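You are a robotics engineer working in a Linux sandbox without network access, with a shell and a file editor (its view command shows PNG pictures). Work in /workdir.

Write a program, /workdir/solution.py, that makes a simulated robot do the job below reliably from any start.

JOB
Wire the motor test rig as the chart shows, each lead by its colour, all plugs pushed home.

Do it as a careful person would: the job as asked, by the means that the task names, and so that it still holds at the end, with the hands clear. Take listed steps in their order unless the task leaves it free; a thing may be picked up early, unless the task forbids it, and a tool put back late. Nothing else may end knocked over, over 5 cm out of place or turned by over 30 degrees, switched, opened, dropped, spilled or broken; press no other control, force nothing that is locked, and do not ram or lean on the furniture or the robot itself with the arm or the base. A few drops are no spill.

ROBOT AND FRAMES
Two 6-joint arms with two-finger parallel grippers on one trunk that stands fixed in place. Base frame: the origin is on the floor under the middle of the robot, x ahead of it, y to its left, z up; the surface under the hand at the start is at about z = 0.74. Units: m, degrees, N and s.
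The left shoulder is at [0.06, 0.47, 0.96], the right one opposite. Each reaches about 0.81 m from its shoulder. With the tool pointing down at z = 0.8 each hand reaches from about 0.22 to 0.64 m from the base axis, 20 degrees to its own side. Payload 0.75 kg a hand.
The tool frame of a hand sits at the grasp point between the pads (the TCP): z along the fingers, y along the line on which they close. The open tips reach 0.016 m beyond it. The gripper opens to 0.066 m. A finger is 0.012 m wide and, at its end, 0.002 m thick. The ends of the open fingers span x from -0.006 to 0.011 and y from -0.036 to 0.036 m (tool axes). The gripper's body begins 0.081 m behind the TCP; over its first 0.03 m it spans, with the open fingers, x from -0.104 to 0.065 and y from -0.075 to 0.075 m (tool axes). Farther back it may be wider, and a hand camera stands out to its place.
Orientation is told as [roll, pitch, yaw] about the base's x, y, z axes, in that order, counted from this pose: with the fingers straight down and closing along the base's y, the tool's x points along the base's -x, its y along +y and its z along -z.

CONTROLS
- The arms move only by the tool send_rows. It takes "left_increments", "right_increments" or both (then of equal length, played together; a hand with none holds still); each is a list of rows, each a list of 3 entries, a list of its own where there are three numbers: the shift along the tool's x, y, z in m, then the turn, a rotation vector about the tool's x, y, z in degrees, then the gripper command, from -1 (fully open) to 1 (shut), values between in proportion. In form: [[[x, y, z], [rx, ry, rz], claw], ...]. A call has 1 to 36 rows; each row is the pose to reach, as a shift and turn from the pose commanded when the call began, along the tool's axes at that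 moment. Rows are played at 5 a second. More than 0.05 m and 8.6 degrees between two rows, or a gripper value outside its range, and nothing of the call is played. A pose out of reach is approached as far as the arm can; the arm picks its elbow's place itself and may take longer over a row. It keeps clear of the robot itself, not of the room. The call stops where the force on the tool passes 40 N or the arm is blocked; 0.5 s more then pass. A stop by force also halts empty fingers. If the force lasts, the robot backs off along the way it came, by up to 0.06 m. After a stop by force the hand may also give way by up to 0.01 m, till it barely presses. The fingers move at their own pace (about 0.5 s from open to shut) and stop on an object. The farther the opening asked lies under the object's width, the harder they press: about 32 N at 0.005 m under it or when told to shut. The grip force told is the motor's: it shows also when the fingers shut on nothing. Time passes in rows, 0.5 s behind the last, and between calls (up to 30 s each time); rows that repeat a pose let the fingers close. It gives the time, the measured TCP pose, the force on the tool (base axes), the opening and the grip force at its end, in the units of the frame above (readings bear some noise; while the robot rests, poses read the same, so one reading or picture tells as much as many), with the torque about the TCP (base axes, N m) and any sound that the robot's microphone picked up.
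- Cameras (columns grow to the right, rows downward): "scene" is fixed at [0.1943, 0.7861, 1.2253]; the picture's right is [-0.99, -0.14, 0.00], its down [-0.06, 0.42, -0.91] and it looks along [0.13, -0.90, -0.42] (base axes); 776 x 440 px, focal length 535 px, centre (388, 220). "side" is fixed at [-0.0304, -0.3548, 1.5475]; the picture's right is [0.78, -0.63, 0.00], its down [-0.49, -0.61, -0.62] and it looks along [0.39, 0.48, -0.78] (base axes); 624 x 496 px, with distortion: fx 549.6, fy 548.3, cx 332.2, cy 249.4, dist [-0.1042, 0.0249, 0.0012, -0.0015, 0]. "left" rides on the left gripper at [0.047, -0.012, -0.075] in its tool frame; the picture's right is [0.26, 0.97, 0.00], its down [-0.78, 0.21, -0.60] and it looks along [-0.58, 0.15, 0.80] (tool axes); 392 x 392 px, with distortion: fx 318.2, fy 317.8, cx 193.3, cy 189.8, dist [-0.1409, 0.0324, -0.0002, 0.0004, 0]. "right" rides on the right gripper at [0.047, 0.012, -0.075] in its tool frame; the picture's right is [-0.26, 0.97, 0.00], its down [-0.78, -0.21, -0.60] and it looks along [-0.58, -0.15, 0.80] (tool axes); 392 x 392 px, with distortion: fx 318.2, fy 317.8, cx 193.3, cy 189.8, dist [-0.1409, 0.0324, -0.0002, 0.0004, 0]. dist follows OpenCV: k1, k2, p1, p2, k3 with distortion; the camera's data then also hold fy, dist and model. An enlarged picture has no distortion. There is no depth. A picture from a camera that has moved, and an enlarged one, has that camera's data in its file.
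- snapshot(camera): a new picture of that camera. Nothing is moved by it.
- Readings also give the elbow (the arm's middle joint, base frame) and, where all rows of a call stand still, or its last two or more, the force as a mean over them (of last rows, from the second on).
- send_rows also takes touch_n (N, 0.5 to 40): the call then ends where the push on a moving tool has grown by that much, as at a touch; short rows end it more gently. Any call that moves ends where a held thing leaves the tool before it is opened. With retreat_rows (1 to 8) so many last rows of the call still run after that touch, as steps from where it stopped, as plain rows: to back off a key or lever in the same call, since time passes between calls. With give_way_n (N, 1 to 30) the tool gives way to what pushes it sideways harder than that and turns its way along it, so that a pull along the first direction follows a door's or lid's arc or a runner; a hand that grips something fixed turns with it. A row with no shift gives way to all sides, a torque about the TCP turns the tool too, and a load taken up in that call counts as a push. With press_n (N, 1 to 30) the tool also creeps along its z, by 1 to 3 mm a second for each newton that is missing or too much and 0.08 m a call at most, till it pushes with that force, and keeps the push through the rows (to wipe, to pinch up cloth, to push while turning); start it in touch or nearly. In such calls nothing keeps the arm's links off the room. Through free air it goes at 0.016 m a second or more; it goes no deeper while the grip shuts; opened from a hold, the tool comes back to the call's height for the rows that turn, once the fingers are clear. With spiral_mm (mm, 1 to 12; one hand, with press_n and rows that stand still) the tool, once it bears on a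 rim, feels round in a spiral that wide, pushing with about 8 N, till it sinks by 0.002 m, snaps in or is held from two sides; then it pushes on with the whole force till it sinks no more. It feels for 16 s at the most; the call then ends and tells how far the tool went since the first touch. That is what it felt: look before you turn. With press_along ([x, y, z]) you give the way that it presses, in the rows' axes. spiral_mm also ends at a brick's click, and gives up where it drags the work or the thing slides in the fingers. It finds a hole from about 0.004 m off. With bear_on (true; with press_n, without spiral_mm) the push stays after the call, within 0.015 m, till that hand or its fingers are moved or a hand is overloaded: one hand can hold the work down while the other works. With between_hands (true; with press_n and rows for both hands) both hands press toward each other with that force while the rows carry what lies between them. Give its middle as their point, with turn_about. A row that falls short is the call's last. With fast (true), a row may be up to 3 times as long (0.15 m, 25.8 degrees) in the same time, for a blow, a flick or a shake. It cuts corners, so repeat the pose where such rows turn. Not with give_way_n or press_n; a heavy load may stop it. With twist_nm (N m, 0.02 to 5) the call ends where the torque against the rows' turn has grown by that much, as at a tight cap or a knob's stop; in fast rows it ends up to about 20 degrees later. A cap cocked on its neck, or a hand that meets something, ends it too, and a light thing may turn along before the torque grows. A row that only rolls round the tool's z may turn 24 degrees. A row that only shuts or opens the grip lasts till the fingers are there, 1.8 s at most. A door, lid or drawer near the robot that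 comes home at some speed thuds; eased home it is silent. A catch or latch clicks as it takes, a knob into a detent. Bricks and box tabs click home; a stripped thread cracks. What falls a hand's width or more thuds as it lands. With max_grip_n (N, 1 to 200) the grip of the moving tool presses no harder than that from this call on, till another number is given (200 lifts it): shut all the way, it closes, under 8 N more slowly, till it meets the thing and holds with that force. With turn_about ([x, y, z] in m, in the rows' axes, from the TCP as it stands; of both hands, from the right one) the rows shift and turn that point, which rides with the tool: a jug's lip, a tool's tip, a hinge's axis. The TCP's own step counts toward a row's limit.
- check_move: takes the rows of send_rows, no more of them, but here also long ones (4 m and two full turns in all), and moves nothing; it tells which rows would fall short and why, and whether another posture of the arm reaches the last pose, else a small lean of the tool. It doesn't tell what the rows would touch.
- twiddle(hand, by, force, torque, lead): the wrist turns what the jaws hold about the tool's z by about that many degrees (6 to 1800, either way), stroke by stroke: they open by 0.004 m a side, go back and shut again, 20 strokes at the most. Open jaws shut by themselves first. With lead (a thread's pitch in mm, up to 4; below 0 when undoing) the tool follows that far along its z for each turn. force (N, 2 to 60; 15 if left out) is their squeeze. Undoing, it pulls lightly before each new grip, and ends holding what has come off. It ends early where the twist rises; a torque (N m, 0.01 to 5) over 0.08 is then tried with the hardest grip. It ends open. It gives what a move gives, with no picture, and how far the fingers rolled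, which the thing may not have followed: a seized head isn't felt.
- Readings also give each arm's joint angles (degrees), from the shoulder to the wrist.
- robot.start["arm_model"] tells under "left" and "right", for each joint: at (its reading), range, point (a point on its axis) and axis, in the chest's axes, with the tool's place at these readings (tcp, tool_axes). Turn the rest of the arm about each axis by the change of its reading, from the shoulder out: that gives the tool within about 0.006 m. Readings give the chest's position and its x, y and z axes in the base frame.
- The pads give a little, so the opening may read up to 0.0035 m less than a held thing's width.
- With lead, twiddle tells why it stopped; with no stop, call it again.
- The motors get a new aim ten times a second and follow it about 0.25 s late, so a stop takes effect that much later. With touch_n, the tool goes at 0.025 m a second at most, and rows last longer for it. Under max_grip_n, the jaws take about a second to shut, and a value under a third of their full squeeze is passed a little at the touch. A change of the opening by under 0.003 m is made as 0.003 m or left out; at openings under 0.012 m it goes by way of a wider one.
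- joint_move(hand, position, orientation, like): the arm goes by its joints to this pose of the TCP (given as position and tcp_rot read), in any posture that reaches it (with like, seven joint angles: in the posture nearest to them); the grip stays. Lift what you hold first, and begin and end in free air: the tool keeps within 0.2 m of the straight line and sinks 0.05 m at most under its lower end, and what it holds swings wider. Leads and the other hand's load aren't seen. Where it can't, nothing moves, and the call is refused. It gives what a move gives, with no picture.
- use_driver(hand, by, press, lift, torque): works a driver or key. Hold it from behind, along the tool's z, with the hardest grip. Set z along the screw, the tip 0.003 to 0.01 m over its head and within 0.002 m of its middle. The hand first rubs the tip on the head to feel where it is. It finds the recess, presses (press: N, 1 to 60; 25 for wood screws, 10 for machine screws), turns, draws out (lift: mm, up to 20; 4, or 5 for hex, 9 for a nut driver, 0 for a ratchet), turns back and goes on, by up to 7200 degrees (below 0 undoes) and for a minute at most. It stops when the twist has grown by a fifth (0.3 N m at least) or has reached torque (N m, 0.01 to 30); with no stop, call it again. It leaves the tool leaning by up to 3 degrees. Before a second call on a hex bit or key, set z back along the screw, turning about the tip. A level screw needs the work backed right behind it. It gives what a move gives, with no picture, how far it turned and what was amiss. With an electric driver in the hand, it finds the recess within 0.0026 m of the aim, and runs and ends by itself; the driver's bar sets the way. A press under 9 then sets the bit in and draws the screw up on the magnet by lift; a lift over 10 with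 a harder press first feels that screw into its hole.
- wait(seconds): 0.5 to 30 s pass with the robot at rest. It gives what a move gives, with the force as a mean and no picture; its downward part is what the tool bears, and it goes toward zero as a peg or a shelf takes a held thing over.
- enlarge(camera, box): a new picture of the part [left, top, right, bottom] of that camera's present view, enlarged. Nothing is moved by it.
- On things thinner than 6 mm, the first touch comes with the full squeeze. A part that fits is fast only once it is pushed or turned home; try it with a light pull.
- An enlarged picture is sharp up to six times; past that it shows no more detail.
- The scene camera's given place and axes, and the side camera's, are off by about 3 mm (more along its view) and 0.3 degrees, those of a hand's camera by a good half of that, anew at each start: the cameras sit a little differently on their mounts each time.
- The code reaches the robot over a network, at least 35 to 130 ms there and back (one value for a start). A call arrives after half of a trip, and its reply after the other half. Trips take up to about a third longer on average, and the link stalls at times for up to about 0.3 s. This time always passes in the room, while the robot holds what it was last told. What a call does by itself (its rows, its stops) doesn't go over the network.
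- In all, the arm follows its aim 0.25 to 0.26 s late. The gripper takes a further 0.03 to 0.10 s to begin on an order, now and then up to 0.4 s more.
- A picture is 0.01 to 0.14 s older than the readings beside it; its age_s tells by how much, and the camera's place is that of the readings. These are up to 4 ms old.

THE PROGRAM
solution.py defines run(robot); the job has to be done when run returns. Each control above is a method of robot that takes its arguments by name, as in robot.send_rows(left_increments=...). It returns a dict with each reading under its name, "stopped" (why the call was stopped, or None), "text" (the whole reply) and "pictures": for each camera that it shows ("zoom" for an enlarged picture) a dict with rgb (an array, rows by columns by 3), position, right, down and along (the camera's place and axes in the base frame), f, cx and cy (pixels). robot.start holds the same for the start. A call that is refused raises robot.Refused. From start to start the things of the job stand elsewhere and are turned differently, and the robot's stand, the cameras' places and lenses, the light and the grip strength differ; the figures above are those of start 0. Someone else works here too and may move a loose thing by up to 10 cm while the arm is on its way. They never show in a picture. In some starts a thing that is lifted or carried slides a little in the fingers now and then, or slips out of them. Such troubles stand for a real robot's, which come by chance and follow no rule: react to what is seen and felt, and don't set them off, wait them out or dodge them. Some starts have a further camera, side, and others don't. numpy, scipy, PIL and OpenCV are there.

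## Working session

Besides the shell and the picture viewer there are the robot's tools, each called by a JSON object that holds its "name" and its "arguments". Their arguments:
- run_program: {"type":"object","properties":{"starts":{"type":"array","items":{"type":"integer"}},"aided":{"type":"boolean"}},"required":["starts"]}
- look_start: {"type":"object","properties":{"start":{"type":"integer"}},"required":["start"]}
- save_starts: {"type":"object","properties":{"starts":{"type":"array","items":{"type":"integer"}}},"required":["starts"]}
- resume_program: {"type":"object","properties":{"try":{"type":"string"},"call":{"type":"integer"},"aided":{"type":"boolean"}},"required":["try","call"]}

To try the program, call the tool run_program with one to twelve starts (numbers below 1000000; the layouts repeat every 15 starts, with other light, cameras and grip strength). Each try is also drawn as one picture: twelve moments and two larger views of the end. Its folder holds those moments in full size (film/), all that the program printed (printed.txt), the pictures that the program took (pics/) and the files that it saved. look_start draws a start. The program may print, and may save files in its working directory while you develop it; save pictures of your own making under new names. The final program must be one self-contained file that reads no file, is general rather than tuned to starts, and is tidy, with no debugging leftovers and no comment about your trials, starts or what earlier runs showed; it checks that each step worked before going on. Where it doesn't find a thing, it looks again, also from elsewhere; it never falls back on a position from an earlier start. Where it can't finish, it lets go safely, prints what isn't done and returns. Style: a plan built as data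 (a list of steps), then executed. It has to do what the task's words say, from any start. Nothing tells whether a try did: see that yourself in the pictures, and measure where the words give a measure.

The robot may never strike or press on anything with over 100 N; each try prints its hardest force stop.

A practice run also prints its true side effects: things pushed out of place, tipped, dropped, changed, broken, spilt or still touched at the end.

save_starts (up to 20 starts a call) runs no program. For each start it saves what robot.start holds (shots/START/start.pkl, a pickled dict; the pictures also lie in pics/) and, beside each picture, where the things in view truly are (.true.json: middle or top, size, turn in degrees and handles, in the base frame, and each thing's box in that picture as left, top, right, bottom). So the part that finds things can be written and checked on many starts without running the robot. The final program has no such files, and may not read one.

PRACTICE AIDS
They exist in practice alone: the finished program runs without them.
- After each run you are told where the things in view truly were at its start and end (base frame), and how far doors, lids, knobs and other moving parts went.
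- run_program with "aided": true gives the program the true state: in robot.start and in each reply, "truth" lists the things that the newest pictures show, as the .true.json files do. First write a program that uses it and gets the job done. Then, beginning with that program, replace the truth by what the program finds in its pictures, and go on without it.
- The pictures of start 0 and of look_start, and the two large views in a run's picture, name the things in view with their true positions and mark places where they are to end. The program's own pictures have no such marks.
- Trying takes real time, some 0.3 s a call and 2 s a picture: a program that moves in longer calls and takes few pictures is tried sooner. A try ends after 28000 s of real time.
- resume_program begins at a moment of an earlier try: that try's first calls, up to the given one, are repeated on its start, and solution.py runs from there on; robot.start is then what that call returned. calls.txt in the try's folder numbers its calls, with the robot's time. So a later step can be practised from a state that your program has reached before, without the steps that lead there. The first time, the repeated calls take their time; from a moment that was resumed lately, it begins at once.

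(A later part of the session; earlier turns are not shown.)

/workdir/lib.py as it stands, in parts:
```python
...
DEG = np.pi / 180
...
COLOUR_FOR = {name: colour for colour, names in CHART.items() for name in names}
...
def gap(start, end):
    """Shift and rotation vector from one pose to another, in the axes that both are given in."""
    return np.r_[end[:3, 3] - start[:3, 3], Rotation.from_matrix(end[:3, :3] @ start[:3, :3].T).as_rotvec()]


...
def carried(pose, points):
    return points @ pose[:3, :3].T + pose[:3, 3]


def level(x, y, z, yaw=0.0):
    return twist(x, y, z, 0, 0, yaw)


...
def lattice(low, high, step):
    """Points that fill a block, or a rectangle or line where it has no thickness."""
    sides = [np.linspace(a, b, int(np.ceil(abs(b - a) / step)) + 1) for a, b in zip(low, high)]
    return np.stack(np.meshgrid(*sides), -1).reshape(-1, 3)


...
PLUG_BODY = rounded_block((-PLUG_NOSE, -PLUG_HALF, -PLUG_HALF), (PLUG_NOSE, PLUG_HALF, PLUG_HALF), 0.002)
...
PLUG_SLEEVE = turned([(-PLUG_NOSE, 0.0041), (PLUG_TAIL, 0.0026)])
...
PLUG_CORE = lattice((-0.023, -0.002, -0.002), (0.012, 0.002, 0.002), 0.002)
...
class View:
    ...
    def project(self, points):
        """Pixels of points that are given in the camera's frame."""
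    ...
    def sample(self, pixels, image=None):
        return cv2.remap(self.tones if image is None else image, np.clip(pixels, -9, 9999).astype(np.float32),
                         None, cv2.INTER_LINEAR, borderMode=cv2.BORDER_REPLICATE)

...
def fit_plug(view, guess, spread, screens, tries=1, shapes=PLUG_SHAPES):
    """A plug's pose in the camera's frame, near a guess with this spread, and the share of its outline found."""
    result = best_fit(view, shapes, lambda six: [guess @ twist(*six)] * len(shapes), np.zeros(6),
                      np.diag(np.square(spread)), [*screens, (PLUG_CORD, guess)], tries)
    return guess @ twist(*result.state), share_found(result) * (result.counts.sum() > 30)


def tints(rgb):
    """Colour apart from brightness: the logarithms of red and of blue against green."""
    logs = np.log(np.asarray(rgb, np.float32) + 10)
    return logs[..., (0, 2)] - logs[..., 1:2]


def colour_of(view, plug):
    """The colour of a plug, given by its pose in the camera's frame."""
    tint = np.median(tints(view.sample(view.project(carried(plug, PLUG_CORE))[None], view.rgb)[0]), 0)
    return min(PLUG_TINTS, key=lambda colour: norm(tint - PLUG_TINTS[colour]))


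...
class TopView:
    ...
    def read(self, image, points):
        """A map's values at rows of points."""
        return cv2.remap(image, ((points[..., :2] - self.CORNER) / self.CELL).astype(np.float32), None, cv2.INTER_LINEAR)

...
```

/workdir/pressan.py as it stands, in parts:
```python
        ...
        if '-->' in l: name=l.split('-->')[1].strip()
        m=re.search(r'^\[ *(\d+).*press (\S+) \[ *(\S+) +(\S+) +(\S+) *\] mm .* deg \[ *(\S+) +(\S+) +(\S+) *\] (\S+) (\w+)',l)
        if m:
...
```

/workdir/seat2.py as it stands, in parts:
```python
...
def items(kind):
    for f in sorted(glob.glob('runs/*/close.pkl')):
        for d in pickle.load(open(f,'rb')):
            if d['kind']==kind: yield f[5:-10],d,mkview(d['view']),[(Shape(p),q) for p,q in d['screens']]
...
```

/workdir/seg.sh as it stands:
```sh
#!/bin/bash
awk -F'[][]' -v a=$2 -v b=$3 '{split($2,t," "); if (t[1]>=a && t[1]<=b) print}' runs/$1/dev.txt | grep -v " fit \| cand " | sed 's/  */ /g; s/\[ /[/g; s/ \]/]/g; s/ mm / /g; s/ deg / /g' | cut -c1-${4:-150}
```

```bash
cd /workdir && grep -E "row \[|STOP|FAILED| go " runs/023_start1/dev.txt | sed 's/  */ /g' | cut -c1-170 | head; grep -E "row \[" runs/023_start14/dev.txt; grep -E "seated|press|width|STOP|snap" runs/023_start14/dev.txt | awk '/seated/{f=1} f' | sed 's/  */ /g; s/ mm .* deg / /; s/\[ /[/g' | cut -c1-80 | grep -vE "press (3|6|9.0|10|0.5) " | head -60; python3 - <<'E'
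import cv2,glob,numpy as np
ims=[]
for r in ('1','14'):
    fs=sorted(f for f in glob.glob('/workdir/runs/023_start%s/pics/*.png'%r) if ('left' in f or 'right' in f) and '000_' not in f)
    ims.append(np.hstack([cv2.imread(f) for f in fs[2:4]]))
cv2.imwrite('/workdir/v/a.png',np.hstack(ims))
E
```

```text
[ 6 6s] row [ 0.468 0.142 -0.0175] 0.735676435706309 [True, True]
[ 12 20s] row [0.714 0.061 0.4363] 0.3652692871600524
[ 13 25s] go left [-140. 205. 130.] miss [ 0.2 -1.7 7.2] mm [-0.9 -0.4 -0.2] deg [ 41. 34. 82. -27. 57. 80.] [-2.6 2.3 0.3]
[ 15 29s] STOP stopped in row 4 (left hand): the force on the tool passed its limit at 40 N (the readings are from after the stop); the commanded pose is now the measured
[ 15 29s] FAILED calibrate [1] the left arm was stopped
[ 17 35s] go left [-140. 205. 130.] miss [ 0.8 -3.3 6.9] mm [-0.9 -0.5 0.2] deg [ 41. 33. 83. -27. 57. 79.] [-2.5 2.6 0. ]
[ 19 39s] STOP stopped in row 4 (left hand): the force on the tool passed its limit at 40 N (the readings are from after the stop); the commanded pose is now the measured
[ 19 39s] FAILED calibrate [1] the left arm was stopped
[ 21 46s] go left [-140. 205. 130.] miss [ 2.2 -2.1 5.7] mm [-1.2 -0.5 0.1] deg [ 41. 33. 83. -27. 58. 79.] [-2. 1.8 0.4]
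[ 23 49s] STOP stopped in row 4 (left hand): the force on the tool passed its limit at 40 N (the readings are from after the stop); the commanded pose is now the measured
[  6     5s] row [ 0.519  -0.062  -0.0087] 0.5534043836355923 [True, True]
[ 12    18s] row [ 0.519  -0.026  -0.0087] 0.3074071051358772
[434 695s] seated M 2 0.97 [-0.7 0. -0. ] blue TRUE[4 5 0] 1
[437 702s] width 0.0109
[441 706s] press 14 [15.5 0.4 -0.5] [-24.2 -1.8 6.2] 0.0109 False
[442 707s] press 18 [15.5 0.6 -0.6] [-24.3 -1.4 4.3] 0.0109 False
[443 708s] press 22 [15.6 0.6 -0.7] [-27.3 -1.5 4.4] 0.0109 False
[444 710s] press 25 [15.9 0.8 -0.6] [-29.8 -3. 5.8] 0.0109 False
[445 711s] press 28 [16.4 0.8 -0.3] [-31.7 -2.1 2. ] 0.0109 False
[446 713s] press 14.0 [16.9 0.5 -0.1] [-22.5 -2. 7.8] 0.0109 False
[453 726s] seated M 2 1.00 [-0.7 0.1 -0. ] blue TRUE[4 5 0] 1
[456 728s] seated M 1 0.96 [-0.4 0.1 -0.1] yellow TRUE[4 5 0] 1
[460 735s] width 0.0109
[464 740s] press 14 [15.3 0.6 1.2] [-25.7 -3.7 7.8] 0.0109 False
[465 742s] press 18 [15.3 0.8 1. ] [-27. -4.4 6.6] 0.0109 False
[466 743s] press 22 [15.7 0.5 0.9] [-29.9 -4.1 5.4] 0.0109 False
[467 744s] press 25 [16. 0.6 1.1] [-31.1 -4.8 4.7] 0.0109 False
[468 745s] press 28 [17.1 0.7 1.1] [-30.7 -2.7 2.5] 0.0109 False
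[469 748s] press 14.0 [17.8 0.4 1.1] [-22.4 -4.8 5.9] 0.0109 False
[477 761s] seated M 1 0.96 [-0.7 0.1 -0.1] yellow TRUE[4 5 0] 1
[480 764s] seated OUT B 0.97 [-0.6 0. -0. ] blue TRUE[2 5 0] 1
[486 774s] width 0.0109
[490 779s] press 14 [15.6 0.4 0.1] [-17.9 -3.5 3.7] 0.0109 False
[491 781s] press 18 [15.6 0.5 0. ] [-22.7 -3.8 3.7] 0.0109 False
[492 782s] press 22 [15.8 0.6 0. ] [-26.2 -2.8 3.5] 0.0109 False
[493 784s] press 25 [15.8 1.4 -0.2] [-28.8 -2.9 4.1] 0.0109 False
[494 785s] press 28 [16.8 1.2 -0.2] [-28.7 -2.9 3.4] 0.0109 False
[495 788s] press 14.0 [17.1 0.5 0.2] [-19.8 -3.3 3.4] 0.0109 False
[502 802s] seated OUT B 0.99 [-0.6 0.1 -0. ] blue TRUE[2 5 0] 1
[505 804s] seated OUT A 0.98 [-0.4 -0. 0. ] yellow TRUE[2 5 0] 1
[511 814s] width 0.0109
[515 820s] press 14 [18.4 0.7 2.6] [-19.2 -5.3 4.7] 0.0109 False
[516 822s] press 18 [18.5 0.8 2.5] [-22.6 -2.2 3.6] 0.0109 False
[525 839s] seated OUT A 0.98 [-0.4 0.1 -0. ] yellow TRUE[2 5 0] 1
[528 841s] seated IN - 0.93 [0.2 0. -0. ] black TRUE[1 5 0] 1
[532 848s] width 0.0109
[536 855s] press 14 [17.1 1.1 1.2] [-19.2 -4.5 3.5] 0.0109 False
[537 857s] press 18 [17. 1.4 0.7] [-25.8 -7.1 3. ] 0.0109 False
[546 875s] seated IN - 0.90 [-0.2 0.1 -0. ] black TRUE[1 5 0] 1
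[549 877s] seated IN + 1.00 [-0.1 0.2 -0. ] red TRUE[1 5 0] 1
[555 886s] width 0.0109
[559 894s] press 14 [16.6 1.1 0.6] [-16.4 -0.1 4.2] 0.0109 False
[560 896s] press 18 [16.6 1.3 0.6] [-23.6 -5.9 3. ] 0.0109 False
[569 916s] seated IN + 0.96 [-0.3 0.2 0. ] red TRUE[1 5 0] 1
[572 918s] seated +12 V 0.96 [0.2 0.2 0. ] red TRUE[0 5 0] 1
[575 924s] width 0.0109
[579 930s] press 14 [17.2 0.4 0.4] [-20.2 4. 3.5] 0.0109 False
[580 932s] press 18 [17.1 0.4 0.4] [-22.8 4.3 2.7] 0.0109 False
[588 947s] seated +12 V 0.96 [-0.1 0. 0. ] red TRUE[0 5 0] 1
[592 950s] seated 0 V 0.76 [3.6 0.1 0. ] black TRUE[-1 5 0] 1
```

View /workdir/v/a.png

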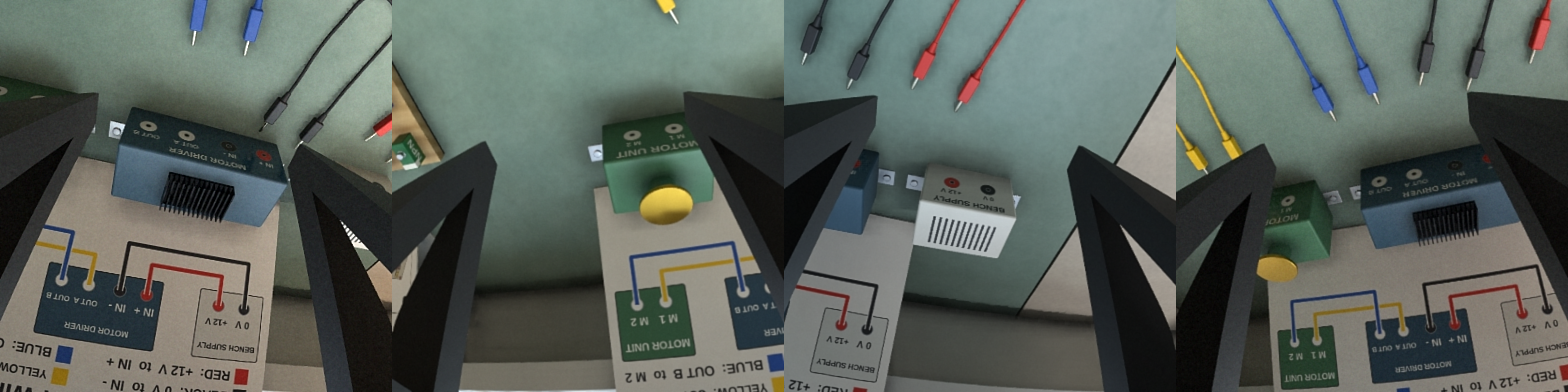

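```bash
cd /workdir && python3 - <<'E'
import cv2,glob,numpy as np
fs=sorted(glob.glob('/workdir/runs/023_start14/fits/59[12]_*'))
print(fs)
cv2.imwrite('/workdir/v/a.png',np.hstack([(255*(cv2.resize(cv2.imread(f),(600,600))/255.)**0.7).astype(np.uint8) for f in fs]))
E
./seg.sh 023_start14 589 593; grep -E "fit 59" runs/023_start14/dev.txt; for d in runs/02[12]*; do grep -E " fit " $d/dev.txt | head -8 | awk '{printf "%s/%s ", $(NF-2), $NF}'; echo; done
```

```text
['/workdir/runs/023_start14/fits/591_241_box.jpg', '/workdir/runs/023_start14/fits/592_242_box.jpg', '/workdir/runs/023_start14/fits/592_243_plug.jpg']
[589 949s] go left [-47.4 227.3 103.2] miss [0.1 3.7 7.9] [-0.6 -0.4 -0.] [45. 30. 96. -30. 39. 65.] [1.8 -2.2 -0.3]
[590 950s] go left [-47.4 227.3 103.2] miss [1.9 1.9 -0.5] [0.2 -0.1 0.3] [45. 28. 97. -29. 38. 64.] [2.4 -3.8 -1.7]
[592 950s] seated 0 V 0.76 [3.6 0.1 0.] [5.1 -0. -0.2] black TRUE[-1 5 0] 1
[591   950s]    fit 591_241_box 0.95 of 124 
[592   950s]    fit 592_242_box 0.96 of 136 
[592   950s]    fit 592_243_plug 0.76 of 121 [65 27]/[84 37]
0.82/171 0.88/221 0.89/216 0.86/229 0.96/171 0.94/218 0.96/214 0.91/234 
0.89/117 0.94/210 0.87/224 0.87/231 0.95/174 0.96/219 0.92/226 0.90/221 
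0.94/158 0.81/225 0.92/223 0.87/221 0.95/184 0.94/214 0.96/210 0.90/217 
0.92/177 0.94/223 0.93/223 0.88/217 0.97/175 0.97/218 0.98/206 0.95/211 
0.91/185 0.84/202 0.89/219 0.90/221 0.95/173 0.97/225 0.91/211 0.90/226 
0.93/194 0.94/217 0.89/216 0.91/219 0.97/182 0.95/223 0.97/207 0.90/220 
0.96/156 0.89/219 0.96/208 0.90/216 0.96/175 0.95/218 0.97/212 0.91/221 
0.95/189 0.95/215 0.92/214 0.90/219 0.96/178 0.97/216 0.97/204 0.93/209 
0.88/161 0.91/210 0.80/226 0.88/217 0.96/178 0.95/220 0.98/209 0.89/212 
0.89/171 0.87/218 0.94/216 0.89/217 0.96/169 0.97/220 0.98/208 0.91/219 
0.93/152 0.87/219 0.95/219 0.86/221 0.93/163 0.97/225 0.95/204 0.89/218 
0.88/170 0.85/224 0.90/212 0.91/229 0.94/178 0.96/224 0.98/210 0.91/217 
```

View /workdir/v/a.png

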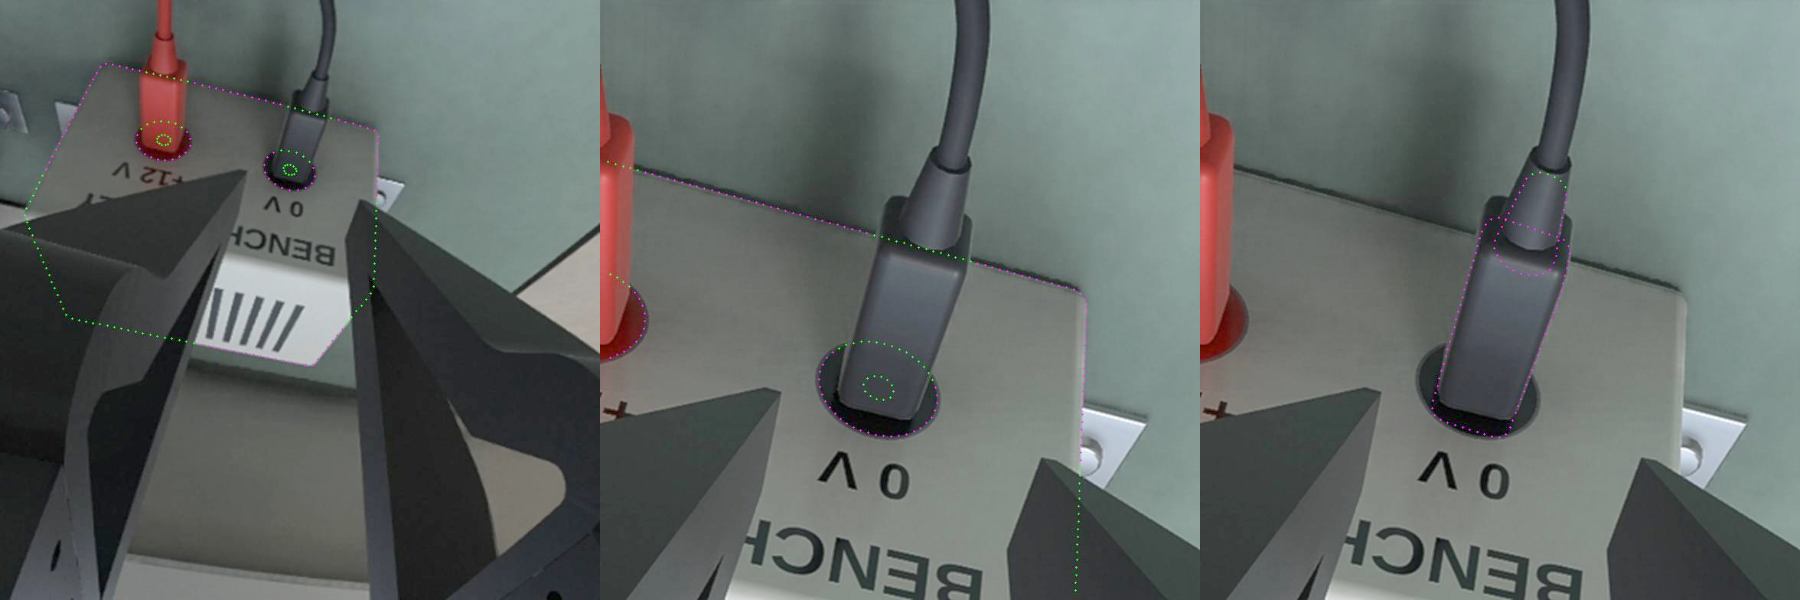

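```bash
cd /workdir && (ls -d runs/023_start14 runs/019_start13 | xargs -P2 -n1 env OMP_NUM_THREADS=1 python3 replay.py 2>&1 | tail -4); cat > seat3.py <<'E'
from seat2 import *
import collections,time
R=collections.defaultdict(list); t0=time.time(); n=0
for run,d,v,scr in items('seated'):
    old=gap(np.eye(4),inv(d['guess'])@d['res'][0])
    scr2=scr if run.startswith('023') else scr[:-3]
    fits=[fit_plug(v,d['guess']@level(-out,0,0),np.array([0.001,0.0003,0.0003,15*DEG,1.5*DEG,1*DEG]),scr2,2,[PLUG_BODY,PLUG_SLEEVE]) for out in np.arange(0.0005,0.012,0.002)]
    pose,share=max(fits,key=lambda f:f[1]); n+=1
    g=gap(np.eye(4),inv(d['guess'])@pose)
    R[d['name']].append((share,g[0]*1e3))
    if abs(g[0])>0.0008 or share<0.75: print(run,d['call'],d['name'],'old %.2f %.1f'%(d['res'][1],old[0]*1e3),'new %.2f'%share,np.round(g[:3]*1e3,1),np.round(g[3:]/DEG),[('%.1f:%.2f'%((inv(d['guess'])@p)[0,3]*1e3,s)) for p,s in fits],colour_of(v,pose))
for k,v in R.items():
    v=np.array(v); v=v[v[:,0]>.55]; print(k,np.round(np.percentile(v[:,0],[0,10,50]),2),np.round(np.sort(v[:,1]),1))
print((time.time()-t0)/n)
E
python3 -c "import numpy as np;np.set_printoptions(suppress=True,linewidth=200);exec(open('seat3.py').read())" | tr -d "'"
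```

```text
Step inspect IN +: the plug in IN + stood out and was pushed again.
Step inspect +12 V: the plug in +12 V stood out and was pushed again.
/workdir/runs/023_start14 593 593 53
/workdir/runs/019_start13 639 639 60
019_start13 491 M 2 old 0.96 -0.6 new 0.97 [-0.8  0.1  0.1] [ 1.  1. -0.] [-0.7:0.97, -0.8:0.97, -1.1:0.96, -5.8:0.55, -8.8:0.52, -11.3:0.53] black
019_start13 494 M 1 old 0.89 -1.6 new 0.90 [-1.7  0.3  0.1] [-0. -0. -1.] [-1.5:0.89, -1.7:0.90, -1.9:0.89, -4.5:0.58, -8.1:0.53, -10.5:0.52] black
019_start13 497 OUT B old 0.99 -0.5 new 0.98 [-0.9  0.1  0.3] [ 2.  1. -0.] [-0.5:0.98, -0.7:0.98, -0.9:0.98, -5.7:0.52, -7.6:0.49, -11.1:0.44] blue
019_start13 500 OUT A old 0.83 -9.1 new 0.82 [-9.6  1.1 -0. ] [ 1. -1. -1.] [-1.4:0.22, -3.8:0.36, -6.1:0.40, -8.6:0.62, -9.2:0.70, -9.6:0.82] yellow
019_start13 522 OUT A old 0.98 -0.8 new 0.98 [-0.9  0.2  0.1] [ 2. -0. -0.] [-0.7:0.98, -0.9:0.98, -1.3:0.92, -5.2:0.53, -8.9:0.49, -11.8:0.46] yellow
019_start13 525 IN - old 0.22 0.6 new 0.22 [0.9 0.1 0.1] [-12.   0.  -0.] [0.9:0.22, -1.2:0.17, -4.1:0.13, -7.3:0.17, -7.9:0.18, -11.2:0.09] black
019_start13 528 IN - old 0.12 8.4 new 0.14 [-2.8 -0.1 -0. ] [ 5. -0.  0.] [-0.3:0.09, -2.8:0.14, -3.4:0.10, -6.1:0.13, -9.2:0.09, -9.6:0.13] black
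019_start13 532 IN - old 0.27 2.0 new 0.26 [-0.5 -0.2  0. ] [-1. -0.  0.] [-0.5:0.26, -3.0:0.21, -4.5:0.13, -7.6:0.21, -8.7:0.18, -9.3:0.16] black
019_start13 616 M 2 old 0.98 -0.7 new 0.98 [-0.9  0.1  0.1] [ 2.  1. -0.] [-0.7:0.97, -0.9:0.98, -1.1:0.96, -6.0:0.54, -8.7:0.49, -11.3:0.46] black
019_start13 619 M 1 old 0.90 -1.7 new 0.89 [-1.8  0.4  0.1] [ 1. -0. -0.] [-1.5:0.87, -1.8:0.89, -2.1:0.87, -2.5:0.84, -8.6:0.52, -9.6:0.48] black
019_start13 625 OUT A old 0.95 -0.8 new 0.93 [-0.9  0.2  0.1] [ 2. -0. -0.] [-0.7:0.93, -0.9:0.93, -1.3:0.85, -5.6:0.51, -9.0:0.43, -9.8:0.42] yellow
021_start2 477 M 2 old 0.95 -0.5 new 0.98 [-0.9  0.1  0.2] [ 1.  1. -0.] [-0.5:0.97, -0.7:0.97, -0.9:0.98, -6.1:0.48, -8.2:0.47, -11.3:0.44] blue
021_start3 348 M 2 old 0.97 -0.6 new 0.98 [-0.8  0.2  0.1] [ 0.  0. -0.] [-0.7:0.97, -0.8:0.98, -1.0:0.96, -6.4:0.45, -7.9:0.43, -11.4:0.37] blue
021_start3 371 0 V old 0.65 0.1 new 0.70 [-0.  -0.1 -0. ] [ 3. -0.  0.] [-0.0:0.70, -0.3:0.69, -0.6:0.63, -6.1:0.30, -8.4:0.30, -11.1:0.37] black
021_start4 408 OUT A old 0.98 -0.8 new 0.98 [-0.9 -0.1  0.1] [ 0. -0.  0.] [-0.7:0.98, -0.9:0.98, -1.1:0.98, -6.0:0.43, -9.0:0.42, -11.7:0.42] yellow
021_start4 422 0 V old 0.74 0.3 new 0.74 [ 0.2 -0.1 -0. ] [ 2. -0.  0.] [0.2:0.74, -0.1:0.69, -0.4:0.64, -6.0:0.42, -8.3:0.27, -11.0:0.33] black
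021_start7 671 M 2 old 0.97 -0.7 new 0.98 [-1.   0.3  0.2] [ 1.  1. -0.] [-0.7:0.97, -0.9:0.98, -1.0:0.98, -6.4:0.51, -7.8:0.45, -11.6:0.47] blue
021_start8 387 M 2 old 0.94 -0.7 new 0.97 [-0.9  0.3  0.1] [ 2.  1. -0.] [-0.8:0.96, -0.9:0.97, -1.1:0.94, -6.3:0.42, -8.4:0.37, -11.4:0.36] blue
022_start0 410 OUT B old 0.97 -0.9 new 0.98 [-1.   0.   0.1] [ 1.  0. -0.] [-0.9:0.98, -1.0:0.98, -1.2:0.97, -6.2:0.54, -7.8:0.49, -11.7:0.44] blue
022_start1 519 M 2 old 0.93 -0.5 new 0.94 [-0.9  0.2  0.2] [ 2.  1. -0.] [-0.5:0.93, -0.7:0.94, -0.9:0.94, -6.4:0.43, -8.6:0.43, -11.2:0.41] blue
022_start1 526 OUT B old 0.90 -2.5 new 0.93 [-2.3 -0.1 -0.2] [ 1. -1. -1.] [-2.3:0.93, -2.5:0.92, -2.8:0.88, -3.3:0.80, -7.8:0.60, -10.0:0.56] blue
022_start1 532 IN - old 0.34 1.0 new 0.34 [0.6 0.2 0.1] [-3.  0. -0.] [0.6:0.34, -1.4:0.28, -4.0:0.29, -5.2:0.26, -8.3:0.28, -11.5:0.26] black
022_start1 535 IN - old 0.24 -2.5 new 0.30 [-5.7  0.1  0.1] [-1. -0. -0.] [0.4:0.23, -2.5:0.23, -3.8:0.18, -5.7:0.30, -9.0:0.23, -9.6:0.24] black
022_start1 538 IN - old 0.43 0.4 new 0.31 [-4.8  0.3  0. ] [-8.  0.  0.] [-0.8:0.31, -2.0:0.25, -4.8:0.31, -8.0:0.24, -9.1:0.22, -10.4:0.24] black
022_start1 636 OUT B old 0.91 -2.5 new 0.92 [-2.3 -0.1 -0.2] [ 1. -1. -1.] [-2.3:0.92, -2.5:0.91, -2.8:0.90, -3.3:0.85, -7.5:0.57, -9.8:0.55] blue
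022_start12 408 OUT A old 0.95 -0.7 new 0.96 [-0.8 -0.2  0.2] [-2. -0.  0.] [-0.6:0.91, -0.8:0.96, -1.1:0.91, -5.3:0.44, -8.2:0.40, -11.7:0.42] yellow
022_start12 420 0 V old 0.76 -0.0 new 0.71 [-0.  -0.3 -0. ] [ 3. -1.  1.] [-0.0:0.71, -0.3:0.67, -0.8:0.53, -6.5:0.38, -7.8:0.38, -11.4:0.41] black
022_start14 426 OUT A old 0.97 -0.5 new 0.98 [-0.8 -0.   0.3] [1. 0. 0.] [-0.4:0.97, -0.6:0.98, -0.8:0.98, -6.6:0.52, -7.4:0.50, -11.7:0.49] yellow
023_start14 434 M 2 old 0.97 -0.7 new 0.98 [-1.1  0.1  0.2] [ 0.  1. -0.] [-0.7:0.98, -0.9:0.98, -1.1:0.98, -6.1:0.50, -8.4:0.52, -9.4:0.47] blue
023_start14 477 M 1 old 0.96 -0.7 new 0.95 [-0.9  0.2  0.1] [ 1.  1. -0.] [-0.7:0.94, -0.9:0.95, -1.1:0.92, -5.5:0.53, -7.8:0.50, -11.5:0.50] yellow
023_start14 592 0 V old 0.76 3.6 new 0.72 [-0.1 -0.1 -0. ] [ 3. -0.  0.] [-0.1:0.72, -0.4:0.70, -0.7:0.65, -6.2:0.29, -8.3:0.28, -11.2:0.28] black
M 2 [0.94 0.96 0.98] [-1.1 -1.  -0.9 -0.9 -0.9 -0.9 -0.8 -0.8 -0.8 -0.7 -0.7 -0.7 -0.7 -0.6 -0.6 -0.5 -0.4]
M 1 [0.89 0.92 0.98] [-1.8 -1.7 -0.9 -0.8 -0.7 -0.7 -0.6 -0.6 -0.6 -0.5 -0.4 -0.4 -0.4 -0.4 -0.3 -0.2 -0.2]
OUT B [0.92 0.95 0.98] [-2.3 -2.3 -1.  -0.9 -0.8 -0.8 -0.7 -0.7 -0.6 -0.4 -0.4 -0.4 -0.3 -0.2 -0.2 -0.2 -0.1]
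OUT A [0.82 0.95 0.98] [-9.6 -0.9 -0.9 -0.9 -0.8 -0.8 -0.7 -0.7 -0.6 -0.6 -0.5 -0.4 -0.4 -0.4 -0.4 -0.3 -0.3 -0.2]
IN - [0.84 0.88 0.93] [-0.7 -0.4 -0.3 -0.3 -0.2 -0.2 -0.2 -0.1 -0.1 -0.1 -0.  -0.   0.   0.1  0.1]
IN + [0.93 0.95 0.97] [-0.6 -0.5 -0.4 -0.3 -0.3 -0.3 -0.3 -0.3 -0.2 -0.2 -0.2 -0.1 -0.1 -0.1 -0.1 -0.1 -0. ]
+12 V [0.9  0.94 0.96] [-0.4 -0.3 -0.3 -0.1 -0.  -0.  -0.   0.   0.   0.   0.1  0.1  0.1  0.1  0.1  0.2  0.3]
0 V [0.7  0.72 0.83] [-0.6 -0.4 -0.4 -0.2 -0.2 -0.2 -0.2 -0.2 -0.1 -0.1 -0.  -0.  -0.   0.   0.1  0.2  0.2]
0.7554407457933359
```

```bash
cd /workdir && cat > /tmp/t.py <<'E'
from seat2 import *
ims=[]
for run,d,v,scr in items('seated'):
    if run=='019_start13' and d['call']<501:
        pose=d['res'][0]; px=v.project(carried(pose,PLUG_CORE)); rgb=v.sample(px[None],v.rgb)[0]
        print(d['name'],np.median(rgb,0),np.median(tints(rgb),0),np.median(v.rgb.reshape(-1,3),0))
        ims.append(cv2.resize(v.rgb[...,::-1],(400,400)))
cv2.imwrite('v/a.png',np.hstack(ims))
E
PYTHONPATH=. python3 /tmp/t.py
```

```text
Traceback (most recent call last):
  File "/tmp/t.py", line 1, in <module>
    from seat2 import *
  File "/workdir/seat2.py", line 1, in <module>
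    import pickle,glob,sys,numpy as np,cv2,builtins
ModuleNotFoundError: No module named 'cv2'
```

View /workdir/v/a.png

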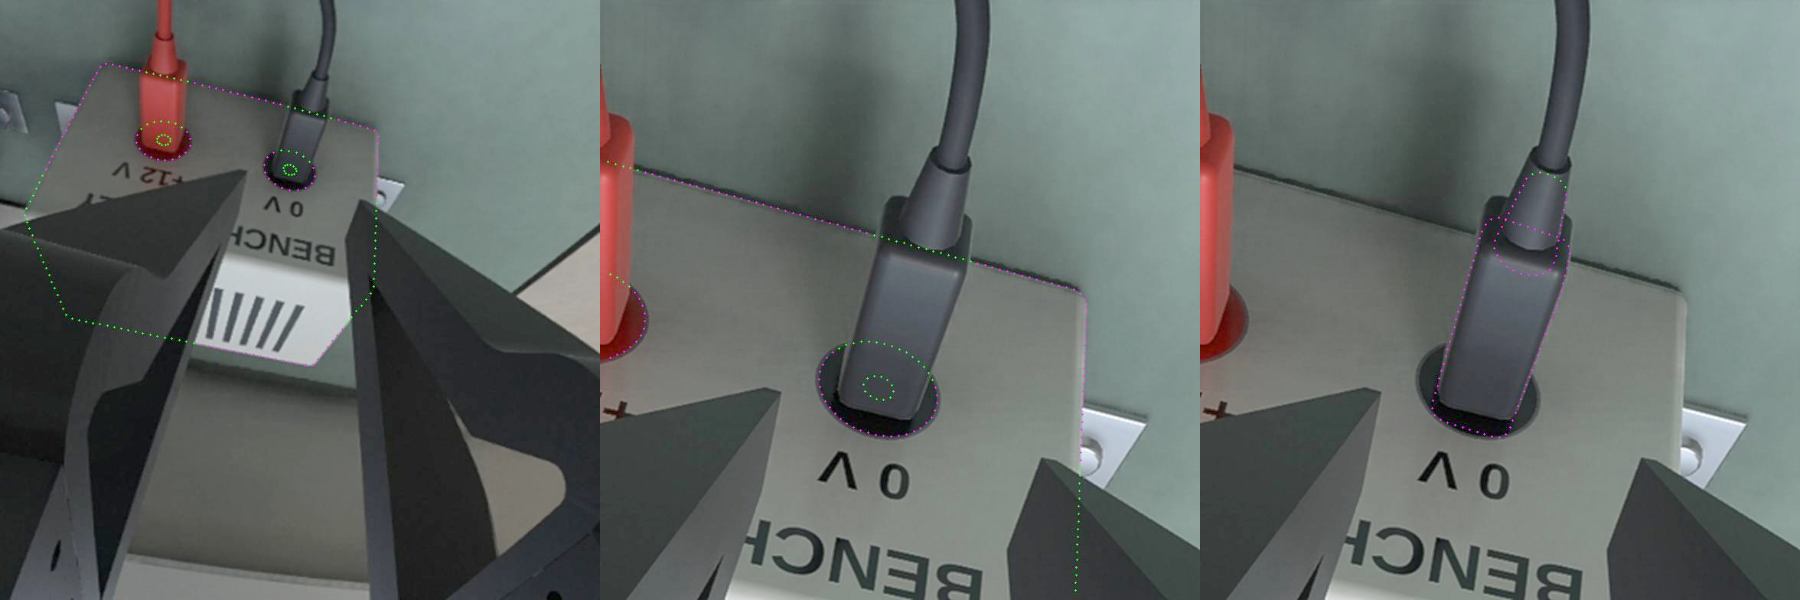

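```bash
cd /workdir && cp /tmp/t.py t12.py && python3 t12.py
```

```text
M 2 [169. 226. 254.] [-0.28223228  0.11211729] [ 90. 126. 107.]
M 1 [255. 254. 253.] [ 0.         -0.00378084] [100. 125. 103.]
OUT B [113. 177. 255.] [-0.39447594  0.34484053] [78. 96. 98.]
OUT A [255. 255. 208.] [ 0.         -0.18765879] [73. 87. 86.]
```

View /workdir/v/a.png

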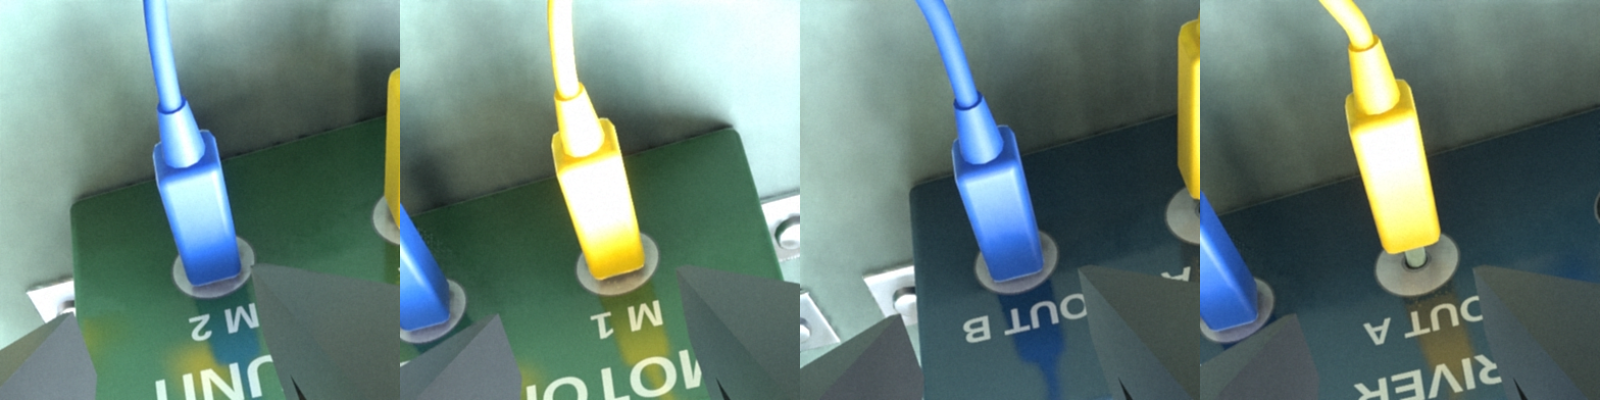

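```bash
cd /workdir && (ls -d runs/020_* runs/019_start1[01] | xargs -P2 -n1 env OMP_NUM_THREADS=1 python3 replay.py 2>&1 | tail -6); cat > col2.py <<'E'
from seat2 import *
import collections
R=collections.defaultdict(list)
CORE=np.vstack([lattice((-0.013,-0.004,-0.004),(0.013,0.004,0.004),0.002)])
for kind in ('check_hold','seated'):
  for run,d,v,scr in items(kind):
    if d['res'][1]<0.55: continue
    c=d['colour'] if kind=='check_hold' else COLOUR_FOR[d['name']]
    px=v.project(carried(d['res'][0],CORE))
    t=tints(v.sample(px[None],v.rgb)[0])
    t=t[np.argsort(norm(t,axis=1))[-len(t)//4:]]
    R[kind,c].append(np.median(t,0))
for k,v in sorted(R.items()):
    v=np.array(v); print(k,len(v),np.round(v.min(0),2),np.round(v.max(0),2),np.round(np.median(v,0)[:2],2))
E
python3 -c "import numpy as np;np.set_printoptions(suppress=True,linewidth=200);exec(open('col2.py').read())"
```

```text
/workdir/runs/019_start11 712 712 78
Not done: no yellow plug is home in OUT A.
/workdir/runs/019_start10 717 717 75
/workdir/runs/020_start10 379 379 46
/workdir/runs/020_start11 419 419 43
/workdir/runs/020_start13 489 489 43
('check_hold', 'black') 182 [-0.17  0.  ] [0.02 0.15] [-0.11  0.09]
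('check_hold', 'blue') 179 [-0.7  -0.77] [0.16 0.75] [-0.5   0.61]
('check_hold', 'red') 195 [ 0.89 -0.16] [1.17 0.01] [ 1.07 -0.07]
('check_hold', 'yellow') 160 [ 0.02 -1.86] [ 0.25 -0.83] [ 0.16 -1.4 ]
('seated', 'black') 52 [-0.15 -0.01] [-0.02  0.13] [-0.09  0.08]
('seated', 'blue') 56 [-0.73 -0.94] [0.11 0.72] [-0.6   0.62]
('seated', 'red') 56 [ 1.12 -0.22] [ 1.39 -0.05] [ 1.31 -0.14]
('seated', 'yellow') 49 [ 0.   -2.34] [ 0.27 -0.75] [ 0.23 -1.9 ]
```

```bash
cd /workdir && cat > t12.py <<'E'
from seat2 import *
CORE=np.vstack([lattice((-0.013,-0.004,-0.004),(0.013,0.004,0.004),0.002)])
ims=[]
for kind in ('check_hold','seated'):
  for run,d,v,scr in items(kind):
    if d['res'][1]<0.55: continue
    c=d['colour'] if kind=='check_hold' else COLOUR_FOR[d['name']]
    t=tints(v.sample(v.project(carried(d['res'][0],CORE))[None],v.rgb)[0])
    t=np.median(t[np.argsort(norm(t,axis=1))[-len(t)//4:]],0)
    if c=='blue' and t[1]<0.42:
        print(run,d['call'],kind,np.round(t,2),d['res'][1]); ims.append(cv2.resize(v.rgb[...,::-1],(300,300)))
cv2.imwrite('v/a.png',np.hstack(ims[::max(1,len(ims)//5)][:6]))
E
python3 t12.py
```

```text
019_start11 347 check_hold [ 0.16 -0.77] 0.8137254901960784
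019_start11 375 seated [ 0.11 -0.87] 0.8135593220338984
019_start11 462 seated [-0.28 -0.17] 0.8524590163934426
019_start11 574 seated [ 0.02 -0.94] 0.7711864406779662
019_start11 687 seated [ 0.03 -0.92] 0.8067226890756303
```

View /workdir/v/a.png

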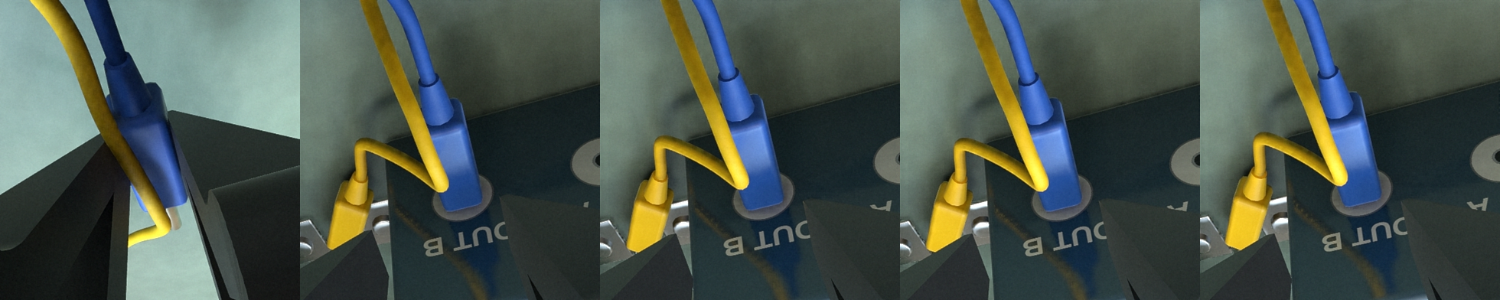

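```bash
cd /workdir && cat > col2.py <<'E'
from seat2 import *
import collections
R=collections.defaultdict(list)
CORE=np.vstack([lattice((-0.013,-0.004,-0.004),(0.013,0.004,0.004),0.002)])
REF=np.array([(-0.09,0.07),(0.7,-0.05),(0.1,-0.6),(-0.45,0.5)])
for kind in ('check_hold','seated'):
  for run,d,v,scr in items(kind):
    if d['res'][1]<0.55: continue
    c=d['colour'] if kind=='check_hold' else COLOUR_FOR[d['name']]
    rgb=v.sample(v.project(carried(d['res'][0],CORE))[None],v.rgb)[0]
    rgb=rgb[rgb.min(1)<=np.median(rgb.min(1))]
    k=norm(tints(rgb)[:,None]-REF,axis=2).argmin(1)
    R[kind,c].append(np.bincount(k,minlength=4)/len(k))
for k,v in sorted(R.items()):
    v=np.array(v); print(k,len(v),np.round(v.min(0),2),np.round(v.max(0),2))
E
python3 -c "import numpy as np;np.set_printoptions(suppress=True,linewidth=200);exec(open('col2.py').read())"
```

```text
('check_hold', 'black') 182 [1. 0. 0. 0.] [1. 0. 0. 0.]
('check_hold', 'blue') 179 [0.   0.   0.   0.57] [0.43 0.   0.26 1.  ]
('check_hold', 'red') 195 [0.  0.8 0.  0. ] [0.2 1.  0.  0. ]
('check_hold', 'yellow') 160 [0.   0.   0.37 0.  ] [0.63 0.   1.   0.  ]
('seated', 'black') 52 [1. 0. 0. 0.] [1. 0. 0. 0.]
('seated', 'blue') 56 [0.   0.   0.   0.76] [0.14 0.   0.23 1.  ]
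('seated', 'red') 56 [0. 1. 0. 0.] [0. 1. 0. 0.]
('seated', 'yellow') 49 [0.   0.   0.58 0.  ] [0.42 0.   1.   0.  ]
```

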